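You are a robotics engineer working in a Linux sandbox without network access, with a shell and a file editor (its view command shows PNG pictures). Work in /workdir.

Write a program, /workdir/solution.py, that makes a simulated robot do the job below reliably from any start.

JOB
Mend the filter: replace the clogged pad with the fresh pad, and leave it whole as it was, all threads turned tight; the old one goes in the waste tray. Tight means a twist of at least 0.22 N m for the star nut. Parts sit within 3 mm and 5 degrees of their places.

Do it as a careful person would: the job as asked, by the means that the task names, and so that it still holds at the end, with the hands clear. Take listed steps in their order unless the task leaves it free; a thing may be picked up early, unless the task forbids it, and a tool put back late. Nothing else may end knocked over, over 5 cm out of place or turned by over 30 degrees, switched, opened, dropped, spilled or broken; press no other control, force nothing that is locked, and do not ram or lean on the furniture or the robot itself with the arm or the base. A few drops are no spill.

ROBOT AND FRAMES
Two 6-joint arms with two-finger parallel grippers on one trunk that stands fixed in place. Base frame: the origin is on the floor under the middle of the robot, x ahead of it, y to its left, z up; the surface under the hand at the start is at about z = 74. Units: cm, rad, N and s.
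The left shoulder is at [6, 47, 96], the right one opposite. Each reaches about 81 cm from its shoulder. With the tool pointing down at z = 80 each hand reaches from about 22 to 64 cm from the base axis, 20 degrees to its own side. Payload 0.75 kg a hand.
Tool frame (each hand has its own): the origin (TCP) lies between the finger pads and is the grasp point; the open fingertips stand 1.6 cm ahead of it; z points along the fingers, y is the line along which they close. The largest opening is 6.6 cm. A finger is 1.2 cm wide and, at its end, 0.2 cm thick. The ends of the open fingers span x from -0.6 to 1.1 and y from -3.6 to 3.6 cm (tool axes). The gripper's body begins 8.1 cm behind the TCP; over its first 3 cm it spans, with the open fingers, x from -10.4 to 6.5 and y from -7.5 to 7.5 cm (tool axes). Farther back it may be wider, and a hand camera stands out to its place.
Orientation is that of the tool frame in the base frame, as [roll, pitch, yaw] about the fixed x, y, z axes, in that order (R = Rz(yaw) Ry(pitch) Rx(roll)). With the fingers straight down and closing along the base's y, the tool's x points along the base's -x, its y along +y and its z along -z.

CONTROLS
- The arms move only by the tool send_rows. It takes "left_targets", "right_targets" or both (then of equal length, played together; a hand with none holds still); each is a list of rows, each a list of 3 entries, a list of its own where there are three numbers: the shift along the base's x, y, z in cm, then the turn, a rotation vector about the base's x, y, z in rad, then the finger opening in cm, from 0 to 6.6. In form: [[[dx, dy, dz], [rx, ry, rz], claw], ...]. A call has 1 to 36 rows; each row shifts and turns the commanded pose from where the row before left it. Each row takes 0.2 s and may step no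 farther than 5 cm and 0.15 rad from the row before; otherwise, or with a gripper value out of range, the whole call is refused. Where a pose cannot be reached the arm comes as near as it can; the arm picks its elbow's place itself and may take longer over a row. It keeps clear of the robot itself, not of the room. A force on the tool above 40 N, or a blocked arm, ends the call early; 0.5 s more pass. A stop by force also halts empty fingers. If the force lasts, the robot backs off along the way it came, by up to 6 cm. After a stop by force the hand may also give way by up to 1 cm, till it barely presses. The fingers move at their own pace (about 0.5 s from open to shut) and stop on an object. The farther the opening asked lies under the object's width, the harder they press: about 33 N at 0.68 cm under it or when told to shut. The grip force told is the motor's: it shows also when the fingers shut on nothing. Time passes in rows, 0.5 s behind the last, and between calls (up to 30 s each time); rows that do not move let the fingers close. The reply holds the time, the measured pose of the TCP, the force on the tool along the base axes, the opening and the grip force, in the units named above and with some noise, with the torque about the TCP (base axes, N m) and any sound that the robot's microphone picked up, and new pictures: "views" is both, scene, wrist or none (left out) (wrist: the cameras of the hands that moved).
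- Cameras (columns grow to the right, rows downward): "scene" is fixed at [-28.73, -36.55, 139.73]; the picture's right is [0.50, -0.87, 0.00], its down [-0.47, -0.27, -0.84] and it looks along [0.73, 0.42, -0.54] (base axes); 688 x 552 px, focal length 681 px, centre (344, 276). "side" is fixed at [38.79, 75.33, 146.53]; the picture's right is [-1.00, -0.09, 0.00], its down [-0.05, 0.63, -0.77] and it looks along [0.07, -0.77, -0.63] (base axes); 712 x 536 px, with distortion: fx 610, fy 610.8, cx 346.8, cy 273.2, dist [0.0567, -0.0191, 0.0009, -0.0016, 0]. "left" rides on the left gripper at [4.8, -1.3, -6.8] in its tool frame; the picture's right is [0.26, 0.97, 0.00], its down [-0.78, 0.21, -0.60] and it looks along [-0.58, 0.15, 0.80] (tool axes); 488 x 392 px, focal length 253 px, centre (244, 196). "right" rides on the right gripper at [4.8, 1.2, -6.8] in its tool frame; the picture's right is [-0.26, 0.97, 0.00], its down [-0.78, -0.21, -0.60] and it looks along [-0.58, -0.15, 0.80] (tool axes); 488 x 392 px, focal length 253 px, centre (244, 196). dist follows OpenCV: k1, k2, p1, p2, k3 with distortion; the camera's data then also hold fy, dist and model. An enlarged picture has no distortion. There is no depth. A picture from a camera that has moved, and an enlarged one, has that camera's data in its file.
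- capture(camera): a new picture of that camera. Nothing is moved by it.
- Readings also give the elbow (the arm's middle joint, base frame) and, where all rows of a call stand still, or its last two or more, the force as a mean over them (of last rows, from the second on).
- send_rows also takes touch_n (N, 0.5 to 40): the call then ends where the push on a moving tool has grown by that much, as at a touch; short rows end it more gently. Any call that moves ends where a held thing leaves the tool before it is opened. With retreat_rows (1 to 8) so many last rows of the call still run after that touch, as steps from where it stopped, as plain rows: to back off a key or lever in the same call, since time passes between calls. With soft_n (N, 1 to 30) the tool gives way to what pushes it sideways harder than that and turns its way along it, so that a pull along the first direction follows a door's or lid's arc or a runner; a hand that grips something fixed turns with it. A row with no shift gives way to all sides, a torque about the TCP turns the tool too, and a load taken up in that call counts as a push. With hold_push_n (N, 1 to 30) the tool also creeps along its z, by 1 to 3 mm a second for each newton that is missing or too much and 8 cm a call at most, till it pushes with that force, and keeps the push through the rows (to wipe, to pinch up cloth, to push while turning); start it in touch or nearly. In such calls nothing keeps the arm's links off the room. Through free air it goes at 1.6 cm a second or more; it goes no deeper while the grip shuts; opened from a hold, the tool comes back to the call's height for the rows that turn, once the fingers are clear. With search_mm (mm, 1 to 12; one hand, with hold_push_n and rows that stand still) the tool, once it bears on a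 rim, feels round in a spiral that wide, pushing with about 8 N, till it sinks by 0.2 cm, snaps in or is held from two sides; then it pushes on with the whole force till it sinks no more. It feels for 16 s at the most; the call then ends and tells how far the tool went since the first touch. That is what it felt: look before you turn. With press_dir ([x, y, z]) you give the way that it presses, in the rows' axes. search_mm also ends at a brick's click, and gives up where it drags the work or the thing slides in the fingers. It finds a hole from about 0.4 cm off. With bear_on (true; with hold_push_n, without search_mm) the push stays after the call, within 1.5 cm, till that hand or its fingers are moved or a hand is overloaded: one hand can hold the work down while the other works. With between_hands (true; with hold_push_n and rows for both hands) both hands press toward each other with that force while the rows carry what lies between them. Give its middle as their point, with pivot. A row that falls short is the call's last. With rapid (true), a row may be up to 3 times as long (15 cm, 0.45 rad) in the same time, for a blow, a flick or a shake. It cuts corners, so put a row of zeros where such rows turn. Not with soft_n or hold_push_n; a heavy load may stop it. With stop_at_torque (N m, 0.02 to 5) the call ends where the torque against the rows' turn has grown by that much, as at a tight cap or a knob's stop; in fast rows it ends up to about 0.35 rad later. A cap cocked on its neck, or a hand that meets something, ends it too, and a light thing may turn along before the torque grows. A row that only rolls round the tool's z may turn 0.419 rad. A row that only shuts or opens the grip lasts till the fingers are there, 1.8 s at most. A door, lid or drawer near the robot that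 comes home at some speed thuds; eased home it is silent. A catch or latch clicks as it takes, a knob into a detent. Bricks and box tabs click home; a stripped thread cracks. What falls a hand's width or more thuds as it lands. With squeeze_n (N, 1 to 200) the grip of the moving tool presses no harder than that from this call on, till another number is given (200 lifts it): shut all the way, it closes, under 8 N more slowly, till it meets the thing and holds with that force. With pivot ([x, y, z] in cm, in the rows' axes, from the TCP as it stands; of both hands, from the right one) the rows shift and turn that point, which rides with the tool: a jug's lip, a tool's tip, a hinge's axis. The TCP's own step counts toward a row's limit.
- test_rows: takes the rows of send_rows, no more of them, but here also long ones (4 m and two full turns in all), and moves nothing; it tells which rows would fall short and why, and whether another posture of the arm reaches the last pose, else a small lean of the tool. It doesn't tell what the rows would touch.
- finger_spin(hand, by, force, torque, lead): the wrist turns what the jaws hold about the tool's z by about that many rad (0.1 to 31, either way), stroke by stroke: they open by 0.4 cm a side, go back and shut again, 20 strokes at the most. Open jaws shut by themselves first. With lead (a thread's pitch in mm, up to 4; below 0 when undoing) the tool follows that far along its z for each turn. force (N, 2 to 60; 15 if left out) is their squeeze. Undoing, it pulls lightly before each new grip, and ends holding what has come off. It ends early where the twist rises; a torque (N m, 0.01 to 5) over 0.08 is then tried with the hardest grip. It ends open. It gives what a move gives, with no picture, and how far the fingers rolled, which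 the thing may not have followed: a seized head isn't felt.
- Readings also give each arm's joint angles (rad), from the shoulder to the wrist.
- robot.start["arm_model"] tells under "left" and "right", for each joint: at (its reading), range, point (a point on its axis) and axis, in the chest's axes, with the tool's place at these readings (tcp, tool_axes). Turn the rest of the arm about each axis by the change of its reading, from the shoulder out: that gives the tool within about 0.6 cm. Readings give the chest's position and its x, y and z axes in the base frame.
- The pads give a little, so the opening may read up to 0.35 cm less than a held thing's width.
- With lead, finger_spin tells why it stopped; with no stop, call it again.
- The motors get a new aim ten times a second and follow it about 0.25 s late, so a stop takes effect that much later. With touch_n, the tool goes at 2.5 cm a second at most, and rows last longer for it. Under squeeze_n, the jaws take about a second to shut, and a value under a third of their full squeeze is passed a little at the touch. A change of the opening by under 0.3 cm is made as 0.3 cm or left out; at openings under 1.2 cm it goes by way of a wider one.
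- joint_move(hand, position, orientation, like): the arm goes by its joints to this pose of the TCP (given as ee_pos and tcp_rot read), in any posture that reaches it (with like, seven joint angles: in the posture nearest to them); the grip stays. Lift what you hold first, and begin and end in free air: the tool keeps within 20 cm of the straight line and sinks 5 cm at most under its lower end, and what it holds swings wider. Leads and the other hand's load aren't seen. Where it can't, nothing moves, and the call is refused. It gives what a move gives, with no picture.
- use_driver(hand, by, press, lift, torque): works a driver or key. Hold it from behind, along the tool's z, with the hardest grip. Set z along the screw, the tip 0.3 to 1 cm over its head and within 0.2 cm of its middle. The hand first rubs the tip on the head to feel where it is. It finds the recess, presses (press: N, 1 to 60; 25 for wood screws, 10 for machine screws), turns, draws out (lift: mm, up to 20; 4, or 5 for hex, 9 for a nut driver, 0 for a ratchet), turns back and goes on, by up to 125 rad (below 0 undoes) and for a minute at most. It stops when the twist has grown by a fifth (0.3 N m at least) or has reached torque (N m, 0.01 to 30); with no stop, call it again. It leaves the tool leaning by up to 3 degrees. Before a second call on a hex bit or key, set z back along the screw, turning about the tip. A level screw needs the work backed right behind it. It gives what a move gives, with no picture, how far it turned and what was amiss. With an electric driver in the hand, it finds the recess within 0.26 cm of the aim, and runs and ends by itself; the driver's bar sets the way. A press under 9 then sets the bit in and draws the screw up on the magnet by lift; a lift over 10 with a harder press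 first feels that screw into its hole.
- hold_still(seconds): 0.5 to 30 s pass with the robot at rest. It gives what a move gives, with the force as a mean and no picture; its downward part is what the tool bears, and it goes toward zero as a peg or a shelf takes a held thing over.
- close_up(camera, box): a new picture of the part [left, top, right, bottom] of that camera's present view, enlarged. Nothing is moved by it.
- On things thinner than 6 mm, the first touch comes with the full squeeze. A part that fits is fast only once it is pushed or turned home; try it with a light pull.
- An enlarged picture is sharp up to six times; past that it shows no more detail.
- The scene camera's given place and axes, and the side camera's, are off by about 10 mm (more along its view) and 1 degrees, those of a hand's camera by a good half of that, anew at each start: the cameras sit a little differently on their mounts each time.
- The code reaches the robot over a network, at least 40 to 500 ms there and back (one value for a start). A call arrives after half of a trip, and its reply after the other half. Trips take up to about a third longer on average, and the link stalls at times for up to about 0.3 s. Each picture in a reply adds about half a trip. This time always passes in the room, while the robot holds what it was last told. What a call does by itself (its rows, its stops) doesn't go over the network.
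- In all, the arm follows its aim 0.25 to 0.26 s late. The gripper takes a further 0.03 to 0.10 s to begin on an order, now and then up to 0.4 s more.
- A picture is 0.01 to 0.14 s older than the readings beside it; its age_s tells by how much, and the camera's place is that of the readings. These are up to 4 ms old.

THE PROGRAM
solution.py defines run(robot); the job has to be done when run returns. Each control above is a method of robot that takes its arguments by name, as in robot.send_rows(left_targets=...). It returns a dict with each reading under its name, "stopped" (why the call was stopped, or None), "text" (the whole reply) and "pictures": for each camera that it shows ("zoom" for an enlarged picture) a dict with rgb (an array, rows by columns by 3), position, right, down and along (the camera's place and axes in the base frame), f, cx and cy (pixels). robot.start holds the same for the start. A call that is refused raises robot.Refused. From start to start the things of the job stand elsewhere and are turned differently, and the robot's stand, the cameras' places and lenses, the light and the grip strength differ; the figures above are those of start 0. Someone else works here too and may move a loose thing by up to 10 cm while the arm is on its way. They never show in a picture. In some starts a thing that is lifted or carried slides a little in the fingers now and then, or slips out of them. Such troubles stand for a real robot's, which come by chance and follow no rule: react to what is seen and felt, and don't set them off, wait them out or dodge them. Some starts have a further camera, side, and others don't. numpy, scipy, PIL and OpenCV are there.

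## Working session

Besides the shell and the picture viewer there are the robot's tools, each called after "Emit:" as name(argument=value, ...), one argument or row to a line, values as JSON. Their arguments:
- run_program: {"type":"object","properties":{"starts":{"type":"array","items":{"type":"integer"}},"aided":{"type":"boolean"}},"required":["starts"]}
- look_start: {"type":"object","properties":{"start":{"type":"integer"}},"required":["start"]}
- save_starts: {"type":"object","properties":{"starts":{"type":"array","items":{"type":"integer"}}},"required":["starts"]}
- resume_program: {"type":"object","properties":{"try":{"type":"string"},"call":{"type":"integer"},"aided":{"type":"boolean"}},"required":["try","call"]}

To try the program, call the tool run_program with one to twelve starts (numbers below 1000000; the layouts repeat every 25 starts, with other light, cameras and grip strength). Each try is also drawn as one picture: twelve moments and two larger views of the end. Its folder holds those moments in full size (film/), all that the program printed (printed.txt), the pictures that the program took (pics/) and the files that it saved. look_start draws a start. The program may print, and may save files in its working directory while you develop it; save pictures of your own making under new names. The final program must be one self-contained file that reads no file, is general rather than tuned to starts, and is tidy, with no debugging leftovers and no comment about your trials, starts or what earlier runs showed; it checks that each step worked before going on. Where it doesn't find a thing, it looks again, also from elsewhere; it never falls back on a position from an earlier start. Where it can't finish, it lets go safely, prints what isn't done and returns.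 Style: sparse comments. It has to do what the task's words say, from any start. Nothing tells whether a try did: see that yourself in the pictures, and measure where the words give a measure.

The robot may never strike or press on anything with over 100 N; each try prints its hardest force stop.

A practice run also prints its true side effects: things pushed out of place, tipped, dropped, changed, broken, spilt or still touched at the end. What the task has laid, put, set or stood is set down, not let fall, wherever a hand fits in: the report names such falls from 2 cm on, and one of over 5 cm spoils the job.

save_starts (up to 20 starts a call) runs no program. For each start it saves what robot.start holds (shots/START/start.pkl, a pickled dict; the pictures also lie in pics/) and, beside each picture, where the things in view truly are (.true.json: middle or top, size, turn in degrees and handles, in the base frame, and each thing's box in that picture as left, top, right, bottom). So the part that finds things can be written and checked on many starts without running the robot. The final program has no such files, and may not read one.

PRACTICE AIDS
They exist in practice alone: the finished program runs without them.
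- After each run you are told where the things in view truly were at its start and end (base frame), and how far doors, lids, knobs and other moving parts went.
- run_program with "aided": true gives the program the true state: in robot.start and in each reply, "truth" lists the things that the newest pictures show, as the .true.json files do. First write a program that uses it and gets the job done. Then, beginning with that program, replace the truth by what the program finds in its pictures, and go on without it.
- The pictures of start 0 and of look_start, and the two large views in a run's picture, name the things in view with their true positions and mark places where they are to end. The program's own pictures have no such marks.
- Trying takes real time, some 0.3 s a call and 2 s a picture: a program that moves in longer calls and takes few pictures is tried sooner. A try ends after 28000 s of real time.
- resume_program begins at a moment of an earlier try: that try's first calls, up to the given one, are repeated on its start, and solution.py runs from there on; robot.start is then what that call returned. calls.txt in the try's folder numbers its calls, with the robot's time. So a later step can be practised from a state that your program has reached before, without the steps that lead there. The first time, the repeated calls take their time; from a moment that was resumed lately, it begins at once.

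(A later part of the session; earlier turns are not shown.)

```bash
cd /workdir && cat p3_*.py p4_*.py
```

```text
# ---------------------------------------------------------------- arms

JOINTS = [0, 1, 3, 4, 5, 6]
FRICTION = np.array([4.5, 12.0, 8.0, 2.5, 2.0, 5.0]) / 1000
SAG = np.array([0.0, -17.0, -12.0, 0.0, 2.0, 0.0]) / 1000
REACH = 60.2
CRUISE = TABLE + 16.0
FINGER_X = 0.3
FINGER = ((0.5, 1.65, 0.0, 0.25), (1.9, -3.0, 0.15, 2.4), (2.3, -4.5, 0.2, 3.0), (2.3, -6.0, 0.2, 3.0))
FINGER_CORNER = (0.8, 0.0, 1.5)


class Arm:
    """One arm. Poses are true ones: the joint readings corrected by the calibrated offsets."""

    def __init__(self, robot, hand):
        self.robot, self.hand = robot, hand
        model, chest = robot.start['arm_model'][hand], np.array(robot.start['chest position'])
        self.home, self.limits = np.array(model['at'])[JOINTS], np.array(model['range'])[JOINTS]
        self.points = np.array(model['point'])[JOINTS] + chest
        self.axes = np.array(model['axis'])[JOINTS]
        self.axes /= norm(self.axes)[:, None]
        self.rest = pose(Rotation.from_matrix(np.array(model['tool_axes']).T).as_matrix(), model['tcp'] + chest)
        self.shoulder = self.points[1]
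        self.wrist = apply(inv(self.rest), self.points[4])
        self.offsets, self.mount_error = np.zeros(6), np.zeros(6)
        self.sightings, self.finger_marks, self.calibrated = [], [], False
        self.claw, self.load, self.held = OPEN, None, None
        self.take(robot.start)
        self.mount = inv(self.read) @ View(robot.start['pictures'][hand]).camera
        self.command, self.goal, self.slack, self.bias = self.read, None, np.zeros(6), SAG
        self.reset_command()

    def forward(self, q, jacobian=False):
        T, axes, points = np.eye(4), [], []
        for axis, point, angle in zip(self.axes, self.points, q - self.home):
            axes.append(T[:3, :3] @ axis)
            points.append(apply(T, point))
            R = turn(axis * angle)
            T = T @ pose(R, point - R @ point)
        T = T @ self.rest
        if not jacobian:
            return T
        return T, np.hstack([np.cross(axes, T[:3, 3] - points), axes]).T

    def inverse(self, goal, q):
        for _ in range(60):
            T, J = self.forward(q, True)
            miss = np.r_[goal[:3, 3] - T[:3, 3], turn_vector(goal[:3, :3] @ T[:3, :3].T)]
            if np.abs(miss).max() < 1e-4:
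                break
            dq = np.linalg.solve(J.T @ J + 1e-4 * np.eye(6), J.T @ miss)
            q = q + dq * min(1, 0.3 / np.abs(dq).max())
            q[2] = max(q[2], 0.24)
        return q

    def take(self, reply):
        self.reply = reply
        self.read = pose(Rotation.from_euler('xyz', reply[self.hand + '_tcp_rot']).as_matrix(),
                         reply[self.hand + '_ee_pos'])
        self.q = self.inverse(self.read, np.array(reply[self.hand + '_joint angles'])[JOINTS])
        self.gap = reply[self.hand + '_finger_gap']

    @property
    def tool(self):
        return self.forward(self.q + self.offsets)

    def stretch(self, T):
        """From shoulder to wrist; a low wrist counts for more, as the shoulder nears its end stop."""
        way = apply(T, self.wrist) - self.shoulder
        return max(norm(way), norm(way) / np.cos(max(10 * DEG - np.arcsin(way[2] / norm(way)), 0)) - 0.4)

    def leaned(self, T, reach=REACH, pivot=None):
        """T leaned about its TCP, or a pivot, by as little as brings it within reach."""
        axis = np.cross(T[:3, 3] - self.shoulder, UP)
        about = pose(p=T[:3, 3] if pivot is None else pivot)
        for angle in np.arange(0, 45, 0.5) * DEG:
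            leaning = about @ spin(*axis / norm(axis) * angle) @ inv(about) @ T
            if self.stretch(leaning) <= reach:
                break
        return leaning

    def bearing(self, T):
        """The direction from T back to the shoulder."""
        x, y = self.shoulder[:2] - T[:2, 3]
        return np.arctan2(y, x)

    def twist(self, T):
        """About the wrist's angle at T, clockwise from above."""
        return wrap(self.bearing(T) - yaw_of(T))

    def over(self, point, twist=0.0):
        T = pose(p=point)
        return T @ spin(z=self.bearing(T) - twist) @ DOWN

    # -- motion

    def reset_command(self):
        """Gives the arm a known command, as rows are relative and a stop changes it. For free air only."""
        command = self.forward(self.q + SAG)
        angles = Rotation.from_matrix(command[:3, :3]).as_euler('xyz')
        try:
            self.take(self.robot.joint_move(hand=self.hand, position=command[:3, 3].tolist(), orientation=angles.tolist(),
                                            like=self.reply[self.hand + '_joint angles']))
        except self.robot.Refused:
            return
        self.command, self.goal, self.slack, self.bias = command, None, np.zeros(6), SAG

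    def targets(self, rows):
        befores = [self.command] + [T for T, _ in rows]
        return {self.hand + '_targets': [[(T[:3, 3] - before[:3, 3]).tolist(),
                                          turn_vector(T[:3, :3] @ before[:3, :3].T).tolist(), float(claw)]
                                         for before, (T, claw) in zip(befores, rows)]}

    def send(self, rows, **options):
        """Plays (command pose, claw) rows; returns whether they all ran."""
        self.goal = None
        for first in range(0, len(rows), 36):
            batch = rows[first:first + 36]
            self.take(self.robot.send_rows(**self.targets(batch), **options))
            self.command, self.claw = batch[-1]
            halted = self.reply['stopped'] or 'out of reach' in self.reply['text']
            if halted:
                self.command, self.slack = self.read, np.zeros(6)
            if self.load and not self.holds(self.load):
                raise Mishap(f'the {self.load.name} slipped out of the fingers')
            if halted:
                return False
        return True

    def rows_to(self, goals, speed, claw):
        """Rows along straight lines through goals, with each joint's friction added in its direction of travel."""
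        rows, q, T, last = [], self.q + self.offsets, self.tool, self.command
        for goal in goals:
            change = goal[:3, 3] - T[:3, 3]
            tilt = np.cross(T[:3, 2], goal[:3, 2])
            tilt *= np.arcsin(min(norm(tilt), 1)) / max(norm(tilt), 1e-9)
            roll = turn_vector((turn(tilt) @ T[:3, :3]).T @ goal[:3, :3])[2]
            wanted = self.twist(goal) - self.twist(T) + wrap(self.bearing(T) - self.bearing(goal))
            roll = wanted + wrap(roll - wanted)
            n = int(max(norm(change) / speed, (abs(roll) + norm(tilt)) / 0.12)) + 1
            for t in np.arange(1, n + 1) / n:
                between = pose(turn(tilt * t) @ T[:3, :3] @ turn(UP * roll * t), T[:3, 3] + change * t)
                before, q = q, self.inverse(self.leaned(between, REACH + 0.25), q)
                self.slack = np.clip(self.slack + (q - before) / 0.001, -1, 1)
                aim = self.forward(q - self.offsets + self.bias + FRICTION * self.slack)
                jump = step_between(last, aim)
                parts = int(max(norm(jump[:3]) / 0.145, norm(jump[3:]) / 4.8)) + 1
                rows += [(nudge(last, jump * k / parts), claw) for k in range(1, parts + 1)]
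                last = aim
            rows += rows[-1:] * 2
            T = goal
        return rows

    def move(self, *goals, speed=3.0, claw=None):
        if not self.send(self.rows_to(goals, speed, self.claw if claw is None else claw)):
            raise Mishap(f'the {self.hand} arm was stopped')
        self.goal = goals[-1]

    def route(self, goal):
        """The way to goal over everything on the table."""
        return [shift(z=CRUISE - T[2, 3]) @ T for T in (self.tool, goal) if T[2, 3] < CRUISE] + [goal]

    def travel(self, goal, claw=None):
        self.move(*self.route(goal), claw=claw)

    def reaches(self, goal):
        """Asks the robot whether it can go to goal."""
        slack = self.slack
        rows = self.rows_to(self.route(goal), 4.5, OPEN)
        self.slack = slack
        return 'short' not in self.robot.test_rows(**self.targets(rows[::-4][::-1]))['text']

    def rise(self, height, speed=2.0):
        self.move(shift(z=height) @ self.tool, speed=speed)

    def retreat(self, height):
        """Goes up to this height, nearer to the shoulder where straight up is out of reach."""
        for back in (0, 2, 4):
            goal = shift(*back * heading(self.bearing(self.tool)), max(height - self.tool[2, 3], 0.5)) @ self.tool
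            if self.send(self.rows_to([goal], 2.0, self.claw)):
                break
        self.reset_command()

    def miss(self, goal):
        return goal[:3, 3] - self.tool[:3, 3], norm(step_between(self.tool, goal)[:3])

    def settle(self, goal, sideways, below, above, tries):
        """Corrects a pose in free air until the readings agree with it; its height may be off by below or above."""
        for _ in range(tries):
            error, angle = self.miss(goal)
            height_ok = -above < error[2] < below
            if norm(error[:2]) < sideways and height_ok and angle < 8 * DEG * sideways:
                break
            if self.goal is not None:
                lag = self.inverse(self.goal, self.q + self.offsets) - self.q - self.offsets
                self.bias = np.clip(self.bias + 0.6 * np.clip(lag, -0.02, 0.02), SAG - 0.04, SAG + 0.04)
            self.move(shift(z=-np.clip(error[2] + 0.04, -above / 2, below)) @ goal if height_ok else goal)

    def holds(self, part):
        return self.claw == 0 and self.gap > part.size[1] - 0.8

    def fingers(self, claw):
        self.send([(self.command, claw)] * 2)

    def relax(self):
        """Takes the strain off a hand that something holds in place."""
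        self.slack = np.zeros(6)
        self.send([(self.forward(self.q + self.bias), self.claw)])

    def roll(self, angle, rise=0.0, step=0.4, **options):
        n = int(abs(angle) / step) + 1
        return self.send([(shift(z=rise * k / n) @ self.command @ spin(z=angle * k / n), self.claw)
                          for k in range(1, n + 1)], **options)

    # -- camera

    def camera_at(self, q, offsets, mount_error):
        return self.forward(q + offsets) @ nudge(self.mount, mount_error)

    def look(self, window=None):
        if window is None:
            picture = self.robot.capture(camera=self.hand)['pictures'][self.hand]
        else:
            picture = self.robot.close_up(camera=self.hand, box=window)['pictures']['zoom']
        view = View(picture)
        view.q = self.inverse(view.camera @ inv(self.mount), self.q)
        view.camera = self.camera_at(view.q, self.offsets, self.mount_error)
        view.tool = self.forward(view.q + self.offsets)
        for side in (-1, 1):
            for pair in zip(FINGER, FINGER[1:]):
                view.cover(apply(view.tool, [(FINGER_X + k * half, side * (self.gap / 2 + y), z)
                                             for half, z, *ys in pair for y in ys for k in (-1, 1)]))
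        return view

    def mark_fingers(self):
        """Notes where the open fingertips' corners appear."""
        view = self.look([114, 60, 374, 268])
        grey = view.log.mean(2)
        for side in (-1, 1):
            corner = np.array(FINGER_CORNER) + (0, side * self.gap / 2, 0)
            expected = view.pixels(apply(view.tool, corner))
            low = np.maximum(expected - 70, 0).astype(int)
            patch = grey[low[1]:low[1] + 140, low[0]:low[0] + 140]
            dark, bright = np.percentile(patch, (4, 70))
            count, labels, stats, _ = cv2.connectedComponentsWithStats((patch < (dark + bright) / 2).astype(np.uint8))
            if bright - dark < 0.6 or count < 2:
                continue
            pixels = np.argwhere(labels == 1 + stats[1:, 4].argmax())[:, ::-1] + low
            outward = view.pixels(apply(view.tool, corner + (0.6, -side * 0.3, 0.6))) - expected
            found = pixels[np.argsort(pixels @ outward)[-3:]].mean(0)
            if norm(found - expected) < 60:
                self.finger_marks.append((corner, (found - view.centre) / view.f))

    def calibrate(self, landmark):
        """Solves joint offsets, camera mount and the pose of the upright landmark from its sightings."""
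        x = np.r_[self.offsets, self.mount_error, 0.0, landmark[:2, 3], yaw_of(landmark)]
        spread = np.r_[np.array([1, 1, 1.2, 2, 1.5, 5, 0.5, 0.5, 0.5]) * DEG, 0.4, 0.4, 0.4, 0.15]

        def residuals(x):
            out = [x[:13] / spread / 2]
            for q, seen, root in self.sightings:
                there = self.camera_at(q, x[:6], x[6:12]) @ seen
                out.append(root @ step_between(there, upright(*x[13:], TABLE + x[12])) / 2)
            for corner, ray in self.finger_marks:
                p = apply(inv(nudge(self.mount, x[6:12])), corner)
                out.append((p[:2] / p[2] - ray) / 0.006)
            return np.concatenate(out)

        for loss in ('soft_l1', 'cauchy'):
            x = least_squares(residuals, x, loss=loss, x_scale='jac', max_nfev=12).x
        self.offsets, self.mount_error = x[:6], x[6:12]
        misfits = norm(residuals(x)[13:13 + 6 * len(self.sightings)].reshape(-1, 6))
        return upright(*x[13:], TABLE + x[12]), misfits

    def note(self, view, found):
        floor = np.diag(np.array([0.15 * DEG] * 3 + [0.04] * 3) ** 2)
        covariance = np.linalg.inv(found.information + np.eye(6) * 1e-2) + floor
        root = np.linalg.cholesky(np.linalg.inv(covariance)).T
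        self.sightings.append((view.q, inv(view.camera) @ found.pose, root))


# ---------------------------------------------------------------- parts

LENGTH = 12.4
STUDS, STUD_TOP = (-4.8, 4.8), 11.5
NUT_SEAT, THREAD, PITCH = 9.5, 0.8, 0.125
PEDESTAL = box(LENGTH, 5.0, 1.0, 3.5)
KNOB = ((0.8, 1.58, 0), (0.97, 1.72, 0.07), (2.02, 1.72, 0.07), (2.2, 1.58, 0))
HUB = ((0, 0.9, 0), (0.8, 0.9, 0))
KNOB_MIDDLE = 1.5
BARB = ((2.0, 0.42, 0), (3.45, 0.42, 0), (3.6, 0.35, 0))
STEEL, GREY, BLACK = (-1.1, 1.0, 0, 0), (-0.9, -0.05, -0.03, 0.03), (-2.0, -0.6, -0.02, 0.02)
RED, GREEN, BLUE = (-1.6, 0, 0.8, -0.05), (-1.3, 0, -0.55, -0.37), (-1.3, 0, -0.38, 0.5)
YELLOW, PURPLE = (-1.1, 0.1, 0.15, -0.95), (-1.5, -0.2, 0.33, 0.2)
STAND = box(30, 200, 0, TABLE + 9.6, x=3.5)


@dataclass(eq=False)
class Part:
    """Its tint is the least and most brightness, red over green and blue over green.

    Its grips are (awkwardness, tool pose in the part's frame) pairs.
    """
    name: str
    size: tuple
    tint: tuple
    shape: Shape
    seat: np.ndarray = None
    grips: list = None
    pose: np.ndarray = None

    @property
    def solid(self):
        return box(*self.size[:2], 0, self.size[2])

    @property
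    def round(self):
        return self.size[0] == self.size[1]

    def lowest(self, T):
        return apply(T, np.vstack(self.shape.bodies) if self.round else corners(self.solid))[:, 2].min()

    def matches(self, view, T):
        """Whether the picture allows the part's colour at T."""
        if self.round:
            points = ring(0, self.size[2], 1.0)[:, :3]
        else:
            points = np.array([(x, y, 1) for x in (-0.46, -0.34, 0.34, 0.46) for y in (-0.3, -0.17, 0.17, 0.3)]) * self.size
        tint = view.tint(apply(T, points)) if self.tint else None
        if tint is None:
            return True
        low, high, *colour = self.tint
        return low < tint[0] < high and norm(tint[1:] - colour) < 0.12 + 0.5 * norm(colour)

    def fit(self, views, guess, spread, trials=120):
        """The best fit near guess; it has no quality if the colour is wrong."""
        if self.round:
            spread = (spread[0], spread[0], 7, spread[3], spread[3], spread[5])
        found = max((fit(views, self.shape, guess @ spin(z=phase * DEG), spread, trials)
                     for phase in ((0, 20, -20) if self.round else (0,))), key=lambda f: f.quality)
        return found if np.mean([self.matches(view, found.pose) for view in views]) > 0.5 else Fit(guess, found.share)

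    def turns(self):
        """The turns that leave it looking the same."""
        count = 6 if self.round else 2
        return [spin(z=2 * np.pi * k / count) for k in range(count)]

    def turned_like(self, T, model):
        return min((T @ R for R in self.turns()), key=lambda P: abs(wrap(yaw_of(P) - yaw_of(model))))


def fingertips(x, z, lean=0.0):
    """The tool's pose with the fingertips at this point."""
    return shift(x, 0, z) @ spin(y=lean) @ DOWN @ shift(-FINGER_X, 0, -TIP)


def plate(name, width, thickness, height, tint, window=False, barb=False):
    solid = box(LENGTH, width, 0, thickness)
    shape = Shape([box_edges(solid)] + [ring(x, thickness, 0.53, 12) for x in STUDS], [solid])
    if window:
        shape.edges.append(rectangle(7.4, 4.0, thickness))
    if barb:
        shape.bodies.append(lathe(BARB, n=12))
    holds = [(x, lean) for x in (1.8, 3.6) for lean in (0, 0.15, 0.3, 0.45, -0.15)] + [(-3.6, -0.15), (-3.6, -0.4)]
    grips = [(0.15 * abs(x) + abs(lean) + (x < 0), fingertips(x, 0.2 * thickness + 0.5 * abs(lean), lean))
             for x, lean in holds]
    return Part(name, (LENGTH, width, thickness), tint, shape, shift(z=height), grips)


def star_nut(x):
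    solids = [box(*size, 0.8, 2.2) for size in ((3.1, 1.4), (2.4, 2.4), (1.4, 3.1))] + [box(1.25, 1.25, 0, 0.9)]
    shape = Shape([ring(0, z, 0.44, 20) for z in (0, 2.2)] + [ring(0, 0, 0.9)], solids, [lathe(KNOB, n=36), lathe(HUB)])
    return Part('star nut', (3.6, 3.6, 2.2), RED, shape, shift(x, 0, NUT_SEAT), [(0, fingertips(0, 0.9))])


def waste_tray():
    rims = [line(np.multiply(a, (side, side, 1)), np.multiply(b, (side, side, 1)))
            for side in (-1, 1) for wall in (0, 0.3)
            for a, b in (((-8, 5.5 - wall, 2.8), (8, 5.5 - wall, 2.8)), ((9 - wall, -4.5, 2.8), (9 - wall, 4.5, 2.8)))]
    return Part('waste tray', (18, 11, 2.8), GREY, Shape(rims))


def stud_shape(low, solids):
    return Shape([ring(x, STUD_TOP, 0.32, 16) for x in STUDS], solids,
                 [lathe(((low, 0.4, 0), (STUD_TOP - 0.08, 0.4, 0)), x, 16) for x in STUDS])


def filter_shape(stack):
    """The foot with these parts on it."""
    solids = [box(20, 12, 0, 1.0), PEDESTAL] + [apply(part.seat, part.solid) for part in stack if not part.round]
    shape = stud_shape(solids[-1][1, 2], solids)
    shape.edges += [box_edges(solid) for solid in solids]
    for nut in (part for part in stack if part.round):
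        shape.edges.append(ring(nut.seat[0, 3], NUT_SEAT + 2.2, 0.44))
        solids.append(apply(nut.seat, box(3.2, 3.2, 0.5, 2.19)))
    return shape


def distance_to(points, T, solid):
    local = apply(inv(T), points)
    return norm(local - np.clip(local, *solid)).min()
```

```bash
cd /workdir && cat p5_*.py
```

```text
# ---------------------------------------------------------------- the job

HAND = np.array([(x, y, -8.1) for x in np.linspace(-10.4, 6.5, 7) for y in np.linspace(-7.5, 7.5, 6)]
                + [(x, y, -5.9) for x in (4, 5.7) for y in (-2, 0, 2)]
                + [(FINGER_X + k * (0.5 + 0.3 * t), side * (3.55 + 0.47 * t), TIP - t)
                   for t in (0, 1.5, 3, 4.5, 6) for k in (-1, 1) for side in (-1, 1)])
WORKSPACE = (57.0, 60.0)
EASY_REACH = 58.5
SWING = 2.7
LEAD = PITCH * SWING / np.pi
NUT_CLAW = 5.2
GOOD_FIT, FAIR_FIT = 0.63, 0.45


class Job:
    def __init__(self, robot):
        self.robot = robot
        self.arms = [Arm(robot, 'left'), Arm(robot, 'right')]
        self.clogged = plate('clogged pad', 5.8, 0.9, 3.5, PURPLE)
        self.fresh = plate('fresh pad', 5.8, 0.9, 3.5, GREEN, window=True)
        plates = [plate('collector plate', 5.0, 1.4, 4.4, BLACK),
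                  plate('feed plate', 5.8, 1.4, 5.8, BLUE),
                  plate('coarse pad', 5.0, 0.9, 7.2, YELLOW, window=True),
                  plate('head plate', 5.8, 1.4, 8.1, STEEL, barb=True)]
        self.nuts = [star_nut(x) for x in STUDS]
        self.wanted = [self.fresh, *plates, *self.nuts]
        self.foot, self.tray = Part('filter', (20, 12, 1.0), None, None), waste_tray()
        self.things = [self.foot, self.tray, self.clogged, *self.wanted]
        self.restack([self.clogged, *plates, *self.nuts])
        self.main, self.slid, self.discarded = None, None, False
        self.lost, self.tight = [self.foot, self.fresh, self.tray], []

    def restack(self, stack):
        self.stack = sorted(stack, key=lambda part: (part.seat[2, 3], part.seat[0, 3]))
        self.foot.shape = filter_shape(self.stack)

    def unstack(self, part):
        self.restack([other for other in self.stack if other is not part])

    def lose(self, part):
        """Marks a part as to be looked for, and returns the mishap to raise."""
        self.lost += [other for other in [self.foot] * (part in self.stack) + [part] if other not in self.lost]
        self.unstack(part)
        return Mishap(f'the {part.name} is not where it should be')

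    # -- seeing

    def rest(self, part, T):
        part.pose = levelled(T, STUD_TOP if part is self.foot else part.size[2]) if tilt_of(T) < 3 * DEG else T

    def sight(self, view, part, spread):
        """Refines a resting part's pose from a picture."""
        found = part.fit(view, part.pose, spread)
        if found.quality < FAIR_FIT:
            found = part.fit(view, part.pose, np.multiply(spread, 2.5), 400)
            if found.quality < FAIR_FIT + 0.1:
                raise self.lose(part)
        self.rest(part, found.pose)

    def sight_load(self, arm):
        """Measures how the load sits in the fingers; returns the picture with the load masked."""
        part, view = arm.load, arm.look()
        found = part.fit(view, view.tool @ arm.held, (1.5, 3, 1.5, 0.25, 0.1, 0.2))
        if found.quality < GOOD_FIT:
            wide = part.fit(view, view.tool @ arm.held, (6, 15, 3, 1.0, 0.15, 0.6), 600)
            found = wide if wide.quality > found.quality + 0.03 else found
        if found.quality < FAIR_FIT - 0.1:
            raise Mishap(f'the {part.name} does not sit in the fingers as it should')
        arm.held = inv(view.tool) @ found.pose
        view.cover(apply(found.pose, corners(part.solid)))
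        return view

    def look_at(self, arm, point, height, twist=0.0):
        self.use(arm)
        goal = arm.over(point + UP * height, twist) @ shift(0.36 * (height + 6.8) - 4.8)
        try:
            arm.travel(arm.leaned(goal, EASY_REACH, point), claw=OPEN)
        except Mishap:
            if arm.reply['stopped']:
                raise
            arm.reset_command()
        return arm.look()

    def guesses(self, view, part, centre, span, level=TABLE):
        """Poses at which a picture may show the part, the likeliest first."""
        if part.round:
            others = [nut.pose for nut in self.nuts if nut is not part and nut not in self.stack + self.lost]
            found = [upright(x, y, 0, level) for x, y, _ in red_spots(view, level + 1.6, 3.6)]
            found = [T for T in found if all(apart(T, other) > 2.5 for other in others)]
        else:
            found = [shift(z=-part.size[2]) @ T for T in rectangles(view, *part.size[:2], level + part.size[2], centre, span)]
            found = [T for T in found if part.matches(view, T)]
        if part is self.foot:
            spots = red_spots(view, TABLE + NUT_SEAT + 1.6, 3.6)
            found[:0] = [upright(*(a + b)[:2] / 2, np.arctan2(*(a - b)[1::-1]))
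                         for k, a in enumerate(spots) for b in spots[:k] if 8.3 < norm(a - b) < 11]
        return [T for T in found if 12 < T[0, 3] < 70 and abs(T[1, 3]) < 65]

    def best_fit(self, view, part, guesses, spread, trials=200):
        fits = [part.fit(view, T if part.pose is None else part.turned_like(T, part.pose), spread, trials) for T in guesses]
        return max((f for f in fits if f.quality > FAIR_FIT + 0.05 and f.share > 0.45), key=lambda f: f.support, default=Fit())

    def spot(self, arm, part, place, again=True):
        """Looks for a part on and around a place; returns whether it is there."""
        view = self.look_at(arm, apply(place, (0, 0, 7 if part is self.foot else 0)), 17)
        spread = (1.5, 1.5, 3, 0.5, 0.5, 0.3) if arm.calibrated else (3, 3, 5, 0.8, 0.8, 1)
        found = self.best_fit(view, part, [place], spread)
        if found.quality < GOOD_FIT or part in self.lost or not arm.calibrated:
            guesses = [place] + self.guesses(view, part, place[:2, 3], 52)[:6]
            found = self.best_fit(view, part, guesses, spread)
            if found.pose is None and part.seat is not None:
                found = self.best_fit(view, part, [shift(z=0.7) @ T for T in guesses], (8, 6, 5, 0.7, 0.7, 0.7), 600)
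        if found.pose is None:
            return False
        self.rest(part, found.pose)
        if again and apart(place, found.pose) > 4:
            return self.spot(arm, part, part.pose, False)
        if not arm.calibrated and part is not self.tray and not part.round:
            return self.calibrate(arm, part)
        return True

    def spot_on_filter(self, part):
        """Looks for a part that was lost over the studs; returns whether it lies on the filter."""
        foot = self.foot.pose
        view = self.look_at(self.main, apply(foot, (0, 0, STUD_TOP - 2)), 13)
        guesses = [foot @ part.seat, foot @ shift(part.seat[0, 3], 0, STUD_TOP - part.round)]
        if part.round:
            guesses += [T for T in self.guesses(view, part, None, None, foot[2, 3] + NUT_SEAT) if apart(T, foot) < 7
                        and all(apart(T, foot @ nut.seat) > 2 for nut in self.nuts if nut in self.stack)]
        else:
            guesses += [foot @ shift(z=STUD_TOP - 0.8) @ spin(y=tilt * DEG) for tilt in (-9, 9)]
        found = self.best_fit(view, part, guesses, (3, 3, 3, 0.4, 0.4, 0.5), 400)
        if found.pose is None:
            return False
        self.rest(part, found.pose)
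        off = (inv(foot @ part.seat) @ part.pose)[:3, 3]
        if norm(off[:2]) < 0.6 and off[2] < (THREAD + 0.5 if part.round else 0.4) and tilt_of(part.pose) < 6 * DEG:
            self.restack(self.stack + [part])
        return True

    def likely_places(self, part):
        if part.pose is not None:
            yield upright(*part.pose[:2, 3], yaw_of(part.pose))
            self.use(None)
        yield from self.guesses(View(self.robot.capture(camera='scene')['pictures']['scene']), part, (42, 0), 110)[:2]
        middle = -12 if part.pose is None else part.pose[1, 3]
        for y in sorted((-52, -36, -20, -6, 6, 20, 36, 52), key=lambda y: abs(y - middle)):
            view = self.look_at(self.nearest(shift(y=y)), np.array([40, y, TABLE]), 30, -np.sign(y) * 0.6)
            yield from self.guesses(view, part, (40, y), 80)[:2]

    def find(self, part):
        if part.seat is not None and part.pose is not None and apart(part.pose, self.foot.pose) < 9:
            if self.main and self.spot_on_filter(part):
                return
        if not any(self.spot(self.nearest(place), part, place) for place in self.likely_places(part)):
            raise Trouble(f'the {part.name} is nowhere to be seen')

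    def locate(self, arm, part):
        """Takes a fresh look at a part, with the arm that is to handle it."""
        if part in self.stack:
            self.locate(arm, self.foot)
            part.pose = self.foot.pose @ part.seat
        elif not self.spot(arm, part, part.pose):
            raise self.lose(part)

    def calibrate(self, arm, part):
        """Calibrates an arm on six views of a part; returns whether they agree."""
        arm.sightings, arm.finger_marks, misfits = [], [], []
        top = STUD_TOP if part is self.foot else part.size[2]
        for twist, height in ((0, 17), (1.5, 18), (-1.5, 18), (-0.6, 11), (0.7, 11), (2.6, 12)):
            view = self.look_at(arm, apply(part.pose, (0, 0, top - 2)), height, twist)
            spread = (2, 2, 3, 0.8, 0.8, 0.6) if len(arm.sightings) < 3 else (1, 1, 1, 0.4, 0.4, 0.3)
            found = part.fit(view, part.pose, spread, 400)
            if not arm.finger_marks:
                arm.mark_fingers()
            if found.quality > FAIR_FIT:
                arm.note(view, found)
                part.pose, misfits = arm.calibrate(part.pose)
        print('   cal', arm.offsets / DEG, arm.mount_error, misfits, len(arm.finger_marks))  #DBG
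        arm.calibrated = np.sum(np.less(misfits, 4)) >= 4
        if not arm.calibrated:
            arm.offsets, arm.mount_error = np.zeros(6), np.zeros(6)
        return arm.calibrated

    def sight_studs(self):
        """Measures the studs from where the hand holds a plate over them, and checks the topmost plate."""
        arm = self.main
        self.use(arm)
        tool = min((self.foot.pose @ R @ shift(1.5, 0, STUD_TOP + 3.5) @ DOWN for R in self.foot.turns()),
                   key=lambda T: abs(arm.twist(T)))
        arm.travel(arm.leaned(tool, EASY_REACH + 1), claw=OPEN)
        view = arm.look()
        self.sight(view, self.foot, (0.5, 0.5, 2, 0.4, 0.4, 0.2))
        if not any(part.round for part in self.stack):
            studs = stud_shape(NUT_SEAT, self.foot.shape.solids)
            self.rest(self.foot, fit(view, studs, self.foot.pose, (0.2, 0.2, 0.7, 0.1, 0.1, 0.08)).pose)
            for part in self.stack[-1:]:
                part.pose = self.foot.pose @ part.seat
                self.sight(view, part, (1, 1, 1, 0.15, 0.15, 0.3))
                if abs(part.pose[2, 3] - self.foot.pose[2, 3] - part.seat[2, 3]) > 0.4:
                    raise self.lose(part)

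    # -- planning

    def nearest(self, T):
        return min(self.arms, key=lambda arm: norm(arm.shoulder - T[:3, 3]))

    def nut_stretch(self, arm):
        return max(arm.stretch(self.foot.pose @ nut.seat @ shift(z=4.5) @ DOWN) for nut in self.nuts)

    def obstacles(self, *ignored):
        found = [(np.eye(4), STAND)]
        if not any(thing is self.foot or thing in self.stack for thing in ignored):
            found.append((self.foot.pose, box(LENGTH + 1, 5.8, 0, 12.0)))
        return found + [(thing.pose, thing.solid) for thing in self.things
                        if thing not in self.stack and thing not in ignored]

    def strain(self, arm, tool, obstacles):
        """How unwelcome a tool pose is for its reach, wrist angle and room."""
        points = apply(tool, HAND)
        room = min(distance_to(points, T, solid) for T, solid in obstacles)
        return (2 * max(arm.stretch(tool) - EASY_REACH, 0) ** 2 + 4 * max(2.0 - room, 0) ** 2
                + 0.2 * abs(arm.twist(tool)) + 100 * (abs(arm.twist(tool)) > SWING))

    def strains(self, arm, part, T, obstacles):
        """The strain of each grip (rows) and turn (columns) on the part at T."""
        return np.array([[awkward + self.strain(arm, T @ R @ grip, obstacles) for R in part.turns()]
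                         for awkward, grip in part.grips()])

    def taking(self, arm, part):
        return self.strains(arm, part, part.pose, self.obstacles(part))

    def giving(self, arm, part, place, into):
        return self.strains(arm, part, place, self.obstacles(into, *[part] * (part not in self.stack)))

    def best_grip(self, arm, part, place, into):
        """(strain, grip, end pose) of the easiest way for this arm to take the part to a place."""
        here, there = self.taking(arm, part), self.giving(arm, part, place, into)
        total = here.min(1) + there.min(1)
        k = total.argmin()
        first, last = (part.turns()[strains[k].argmin()] for strains in (here, there))
        return total[k], first @ part.grips()[k][1], place @ last @ inv(first)

    def free_spot(self, part, legs):
        """(strain, place) of the handiest place on the bare table for these (arm, strain of each grip) legs."""
        obstacles, arms = self.obstacles(*[part] * (part not in self.stack)), [arm for arm, _ in legs]
        outline = np.vstack([rectangle(part.size[0], part.size[1] + 2, 0)[::2, :3], (0, 0, 0)])
        spots = []
        for x, y in np.mgrid[24:55:2, -58:59:2].reshape(2, -1).T:
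            stretch = {arm: arm.stretch(shift(x, y, TABLE + 2) @ DOWN) for arm in self.arms}
            if max(stretch[arm] for arm in arms) > EASY_REACH + 12:
                continue
            cost = 0.1 * apart(shift(x, y), self.foot.pose)
            cost += 0.3 * sum(max(s - 55 if arm in arms else 70 - s, 0) for arm, s in stretch.items())
            for yaw in np.arange(0, np.pi, np.pi / (1 if part.round else 2 if len(arms) == 1 else 6)):
                T = upright(x, y, yaw)
                points = apply(T, outline)
                room = min(distance_to(points, P, solid) for P, solid in obstacles)
                if room > 1.5 and (np.abs(points[:, :2]) < WORKSPACE).all():
                    spots.append((cost + 0.6 * max(3 - room, 0), T))
        if not spots:
            raise Trouble(f'there is no room for the {part.name}')
        best = (np.inf,)
        for cost, T in sorted(spots, key=lambda spot: spot[0])[:400]:
            if cost + sum(np.min(other_end) for _, other_end in legs) > best[0]:
                break
            strain = sum((other_end + self.strains(arm, part, T, obstacles).min(1)).min() for arm, other_end in legs)
            best = min(best, (cost + strain, strain, T), key=lambda spot: spot[0])
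        return best[1:]

    # -- handling

    def use(self, arm):
        """Sends the other arm out of the way."""
        for other in self.arms:
            rest = other.over((28, 0.9 * other.shoulder[1], CRUISE + 8))
            if other is not arm and apart(other.tool, rest) > 3:
                other.travel(rest)

    def reach_round(self, arm, part, grip, depth):
        """Lowers the open fingers round a part, after a last look from depth above."""
        arm.travel(arm.leaned(shift(z=depth + 0.3) @ part.pose @ grip), claw=NUT_CLAW if part.round else OPEN)
        before = part.pose
        self.sight(arm.look(), part, (0.7, 0.7, 1.5, 0.25, 0.25, 0.15))
        if part.round:
            grip = spin(z=yaw_of(before) - yaw_of(part.pose)) @ grip
        goal = arm.leaned(part.pose @ grip)
        arm.settle(shift(z=depth) @ goal, 0.15, 0.45, 0.8, 4)
        arm.move(goal, speed=0.6)
        if arm.miss(goal)[0][2] < -0.6:
            raise Mishap(f'the fingers did not get round the {part.name}')
        arm.settle(goal, 0.35, 0.3, 0.18, 2)

    def grasp(self, arm, part):
        arm.fingers(0)
        if not -0.5 < arm.gap - part.size[1] < 0.2:
            raise Mishap(f'the fingers did not close on the {part.name}')
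        arm.load, arm.held = part, inv(arm.tool) @ part.pose
        arm.relax()

    def lift(self, arm):
        part = arm.load
        if part in self.stack:
            arm.rise(self.foot.pose[2, 3] + STUD_TOP + 1.5 - part.pose[2, 3], 1.0)
            self.unstack(part)
        else:
            under = STAND[1, 0] + 2.5 - apply(part.pose, corners(part.solid))[:, 0].min()
            if under > 0:
                arm.move(shift(z=0.8) @ arm.tool, shift(under, 0, 0.8) @ arm.tool, speed=1.0)
            arm.rise(2.0, 1.0)
        self.sight_load(arm)

    def pick(self, arm, part, place, into=None):
        """Picks a part up in the way that suits a place, and returns the pose it is to have there."""
        self.locate(arm, part)
        _, grip, place = self.best_grip(arm, part, place, into)
        self.reach_round(arm, part, grip, part.size[2] + 0.4)
        self.grasp(arm, part)
        self.lift(arm)
        return place

    def release(self, arm):
        part, arm.load = arm.load, None
        part.pose = levelled(arm.tool @ arm.held)
        arm.relax()
        arm.fingers(NUT_CLAW if part.round else OPEN)

    def put(self, arm, place, into=None):
        def goal():
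            T = arm.leaned(place @ inv(arm.held))
            return shift(z=place[2, 3] - apply(T @ arm.held, corners(arm.load.solid))[:, 2].min()) @ T

        arm.travel(shift(z=4.0) @ goal())
        view = self.sight_load(arm)
        if into:
            found = fit(view, into.shape, into.pose, (0.5, 0.5, 2, 0.4, 0.4, 0.2))
            if found.share > 0.1 and found.quality < FAIR_FIT - 0.15:
                raise self.lose(into)
        arm.settle(shift(z=4.0) @ goal(), 0.3, 1.0, 1.0, 3)
        arm.move(shift(z=-0.3) @ goal(), speed=0.8)
        if arm.miss(goal())[0][2] < -0.7:
            raise Mishap(f'something lies in the way of the {arm.load.name}')
        self.release(arm)
        arm.rise(4.0)

    def put_aside(self, arm):
        _, spot = self.free_spot(arm.load, [(arm, 0)])
        self.put(arm, min((spot @ R for R in arm.load.turns()), key=lambda T: abs(arm.twist(T @ inv(arm.held)))))

    def set_aside(self, part):
        if part in self.stack:
            part.pose = self.foot.pose @ part.seat
        arm, strains = self.taker_of(part)
        self.put(arm, self.pick(arm, part, self.free_spot(part, [(arm, strains)])[1]))

    def taker_of(self, part):
        """The arm that picks the part up most easily, and the strain of each grip."""
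        arms = [self.main] if part in self.stack else self.arms
        return min(((arm, self.taking(arm, part).min(1)) for arm in arms),
                   key=lambda leg: leg[1].min() - (leg[0] is self.main))

    def arm_for(self, part, place, into, arms):
        """The one of these arms that takes the part to a place; None if it first had to be laid down on the way."""
        direct = {arm: self.best_grip(arm, part, place, into)[0] for arm in arms
                  if arm is self.main or part not in self.stack}
        arm = min(direct, key=direct.get)
        if direct[arm] < 4:
            return arm
        first = self.taker_of(part)
        last = min(((other, self.giving(other, part, place, into).min(1)) for other in arms), key=lambda leg: leg[1].min())
        strain, spot = self.free_spot(part, [first, last])
        if direct[arm] < strain + 3:
            return arm
        self.put(first[0], self.pick(first[0], part, spot))

    def thread(self, arm):
        """Slides the load down over its stud or studs."""
        part = arm.load

        def goals(height):
            return [self.foot.pose @ shift(part.seat[0, 3], 0, height) @ R @ inv(arm.held) for R in part.turns()]

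        def goal(height):
            return min(goals(height), key=lambda T: abs(wrap(yaw_of(T) - yaw_of(arm.tool))))

        arm.travel(min(goals(STUD_TOP + 1.4), key=lambda T: abs(arm.twist(T)) + 2 * max(arm.stretch(T) - EASY_REACH, 0)))
        for dx, dy in ((0, 0), (0, 0), (0, 0), (0.15, 0), (-0.15, 0), (0, 0.15), (0, -0.15), (0, 0)):
            self.sight_load(arm)
            aside = shift(dx, dy)
            arm.move(aside @ goal(STUD_TOP + 0.6), speed=0.4)
            arm.settle(aside @ goal(STUD_TOP + 0.45), 0.08, 0.3, 0.3, 5)
            e = arm.miss(goal(STUD_TOP))[0]  #DBG
            arm.move(aside @ goal(STUD_TOP - 0.7), speed=0.4)
            print('   try', e, arm.miss(goal(STUD_TOP))[0], arm.reply[arm.hand + '_contact_force'], self.robot.off(part.name))  #DBG
            if arm.miss(goal(STUD_TOP))[0][2] > 0.3:
                break
            arm.move(goal(STUD_TOP + 1.2))
        else:
            raise Mishap(f'the {part.name} does not go on')
        seat = part.seat[2, 3] + (THREAD if part.round else 0)
        arm.move(goal(seat - 0.3), speed=0.8)
        print('   seat', arm.miss(goal(seat))[0], arm.reply[arm.hand + '_contact_force'], self.robot.off(part.name))  #DBG
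        if arm.miss(goal(seat))[0][2] < -0.6:
            raise Mishap(f'the {part.name} sticks on its way down')
        self.restack(self.stack + [part])
        self.release(arm)

    def slide_filter(self, way):
        """Draws the whole filter along the table by its stack of plates."""
        arm = self.main
        self.locate(arm, self.foot)
        grip = min((R @ shift(z=6.1) @ DOWN @ shift(-FINGER_X, 0, -TIP) for R in self.foot.turns()),
                   key=lambda G: abs(arm.twist(self.foot.pose @ G)))
        self.reach_round(arm, self.foot, grip, 4.2)
        arm.fingers(0)
        if arm.gap < 5.3:
            raise Mishap('the fingers did not close on the filter')
        held, bias = inv(arm.tool) @ self.foot.pose, arm.bias
        goal = shift(*way) @ arm.tool
        arm.move(goal, speed=0.4)
        arm.settle(goal, 0.5, 0.6, 0.6, 3)
        arm.bias, self.foot.pose = bias, levelled(arm.tool @ held)
        arm.relax()
        arm.fingers(OPEN)
        arm.rise(7.0)

    # -- nuts

    def go_to_nut(self, nut, twist):
        arm = self.main
        self.locate(arm, nut)
        nut.pose = shift(z=THREAD / 2) @ nut.pose
        self.reach_round(arm, nut, inv(nut.pose) @ arm.over(apply(nut.pose, (0, 0, 2.5)), twist), 2.9)

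    def regrip(self, nut, twist):
        """Closes the fingers on a nut on its stud, with the wrist at this angle."""
        arm = self.main
        arm.roll(twist - arm.twist(arm.tool))
        self.sight(arm.look(), nut, (0.5, 0.5, 7, 0.2, 0.2, 0.15))
        arm.settle(arm.over(apply(nut.pose, (0, 0, 2.5)), twist), 0.16, 0.35, 0.35, 4)
        self.grasp(arm, nut)

    def unscrew(self, nut):
        arm = self.main
        self.go_to_nut(nut, SWING)
        for stroke in range(1, 20):
            self.regrip(nut, SWING)
            arm.roll(-2 * SWING, LEAD)
            nut.pose = levelled(arm.tool @ arm.held)
            if stroke * LEAD >= THREAD:
                before = arm.tool
                arm.rise(0.6)
                if arm.tool[2, 3] > before[2, 3] + 0.3:
                    return self.lift(arm)
            self.release(arm)
        raise Trouble('a star nut does not come off')

    def screw_down(self, nut):
        arm = self.main
        if apart(arm.tool, self.foot.pose @ nut.seat) > 1 or arm.tool[2, 3] > nut.pose[2, 3] + 3.2:
            self.go_to_nut(nut, -SWING)
        for stroke in range(1, 20):
            self.regrip(nut, -SWING)
            through = arm.roll(2 * SWING, -LEAD - 0.3, 0.4 if stroke < 6 else 0.1, stop_at_torque=0.2)
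            print('   stroke', stroke, '%.2f' % (nut.pose[2, 3] - self.foot.pose[2, 3]), arm.reply['stopped'], '%.2f' % arm.twist(arm.tool), arm.reply[arm.hand + '_ft_torque'][2], self.robot.off('star nut'))  #DBG
            if not through:
                for _ in range(8):
                    arm.roll(0.03, 0, 0.1)
                    print('     ', round(arm.twist(arm.tool), 3), arm.reply[arm.hand + '_ft_torque'][2], [x[2] for x in self.robot.truth('star', 'filter f')])  #DBG
                    if abs(arm.reply[arm.hand + '_ft_torque'][2]) > 0.55:
                        break
            self.release(arm)
            if not through:
                self.tight.append(nut)
                return arm.rise(4.0)
        raise Trouble('a star nut does not get tight')

    # -- steps

    def in_tray(self, part):
        return bool((np.abs(apply(inv(self.tray.pose) @ part.pose, corners(part.solid))) < (9, 5.5, 2.8)).all())

    def astray(self):
        """The loose parts that lie on something else than the table."""
        loose = [part for part in [self.clogged] * (not self.discarded) + self.wanted if part not in self.stack]
        return [part for part in loose if part.pose[2, 3] > TABLE + 0.8]

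    def take_off(self, part):
        if part.round:
            self.unscrew(part)
            self.put_aside(self.main)
        elif part is self.clogged:
            self.discard()
        else:
            self.set_aside(part)

    def discard(self):
        pad, floor = self.clogged, shift(z=0.4)
        if pad in self.stack:
            pad.pose = self.foot.pose @ pad.seat
        arm = self.arm_for(pad, self.tray.pose @ floor, self.tray, self.arms)
        if arm:
            self.locate(arm, pad) if not arm.calibrated else None
            self.locate(arm, self.tray)
            self.put(arm, self.pick(arm, pad, self.tray.pose @ floor, self.tray), self.tray)
            self.locate(arm, self.tray)
            self.locate(arm, pad)
            self.discarded = self.in_tray(pad)

    def put_on(self, part):
        if self.arm_for(part, self.foot.pose @ part.seat, self.foot, [self.main]):
            self.sight_studs()
            self.pick(self.main, part, self.foot.pose @ part.seat, self.foot)
            self.thread(self.main)
            if not part.round:
                self.main.rise(self.foot.pose[2, 3] + STUD_TOP + 3.5 - self.main.tool[2, 3])

    def step(self):
        """Does the next thing that the job needs; returns False when nothing is left."""
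        slack = [nut for nut in self.nuts if nut in self.stack and nut not in self.tight]
        if self.lost:
            self.find(self.lost[0])
            self.lost.pop(0)
        elif self.main is None:
            self.main = min(self.arms, key=self.nut_stretch)
            self.locate(self.main, self.foot)
        elif self.slid is None:
            excess = self.nut_stretch(self.main) - EASY_REACH
            way = heading(self.main.bearing(self.foot.pose)) * (excess + 0.3) * (excess > 0.6)
            if way.any():
                self.slide_filter(way)
            self.slid = way
        elif self.astray():
            self.set_aside(max(self.astray(), key=lambda part: part.pose[2, 3]))
        elif self.stack != self.wanted[:len(self.stack)]:
            self.take_off(self.stack[-1])
        elif not self.discarded:
            self.discard()
        elif slack:
            self.screw_down(slack[0])
        elif len(self.stack) < len(self.wanted):
            self.put_on(self.wanted[len(self.stack)])
        elif norm(self.slid) > 1.5:
            self.slide_filter(-self.slid)
            self.slid = np.zeros(2)
        else:
            self.use(None)
            return False
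        return True

    def recover(self):
        """Empties the hands and lifts them clear."""
        for arm in self.arms:
            part = arm.load
            if part and arm.holds(part) and part not in self.stack:
                arm.rise(2.0)
                self.put_aside(arm)
            elif part:
                slipped = not arm.holds(part)
                self.release(arm)
                if slipped:
                    self.lose(part)
            elif arm.claw == 0:
                arm.fingers(min(max(arm.gap + 1.7, NUT_CLAW), OPEN))
            if arm.tool[2, 3] < CRUISE - 1:
                arm.rise(CRUISE - arm.tool[2, 3])
            arm.reset_command()

    def work(self):
        upset, mishaps = False, 0
        for _ in range(80):
            try:
                if upset:
                    self.recover()
                upset = False
                if not self.step():
                    return
            except Mishap as mishap:
                upset, mishaps = True, mishaps + 1
                if mishaps > 8:
                    raise Trouble(str(mishap))
                print(f'Trying again: {mishap}.')
        raise Trouble('it makes no headway')
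```

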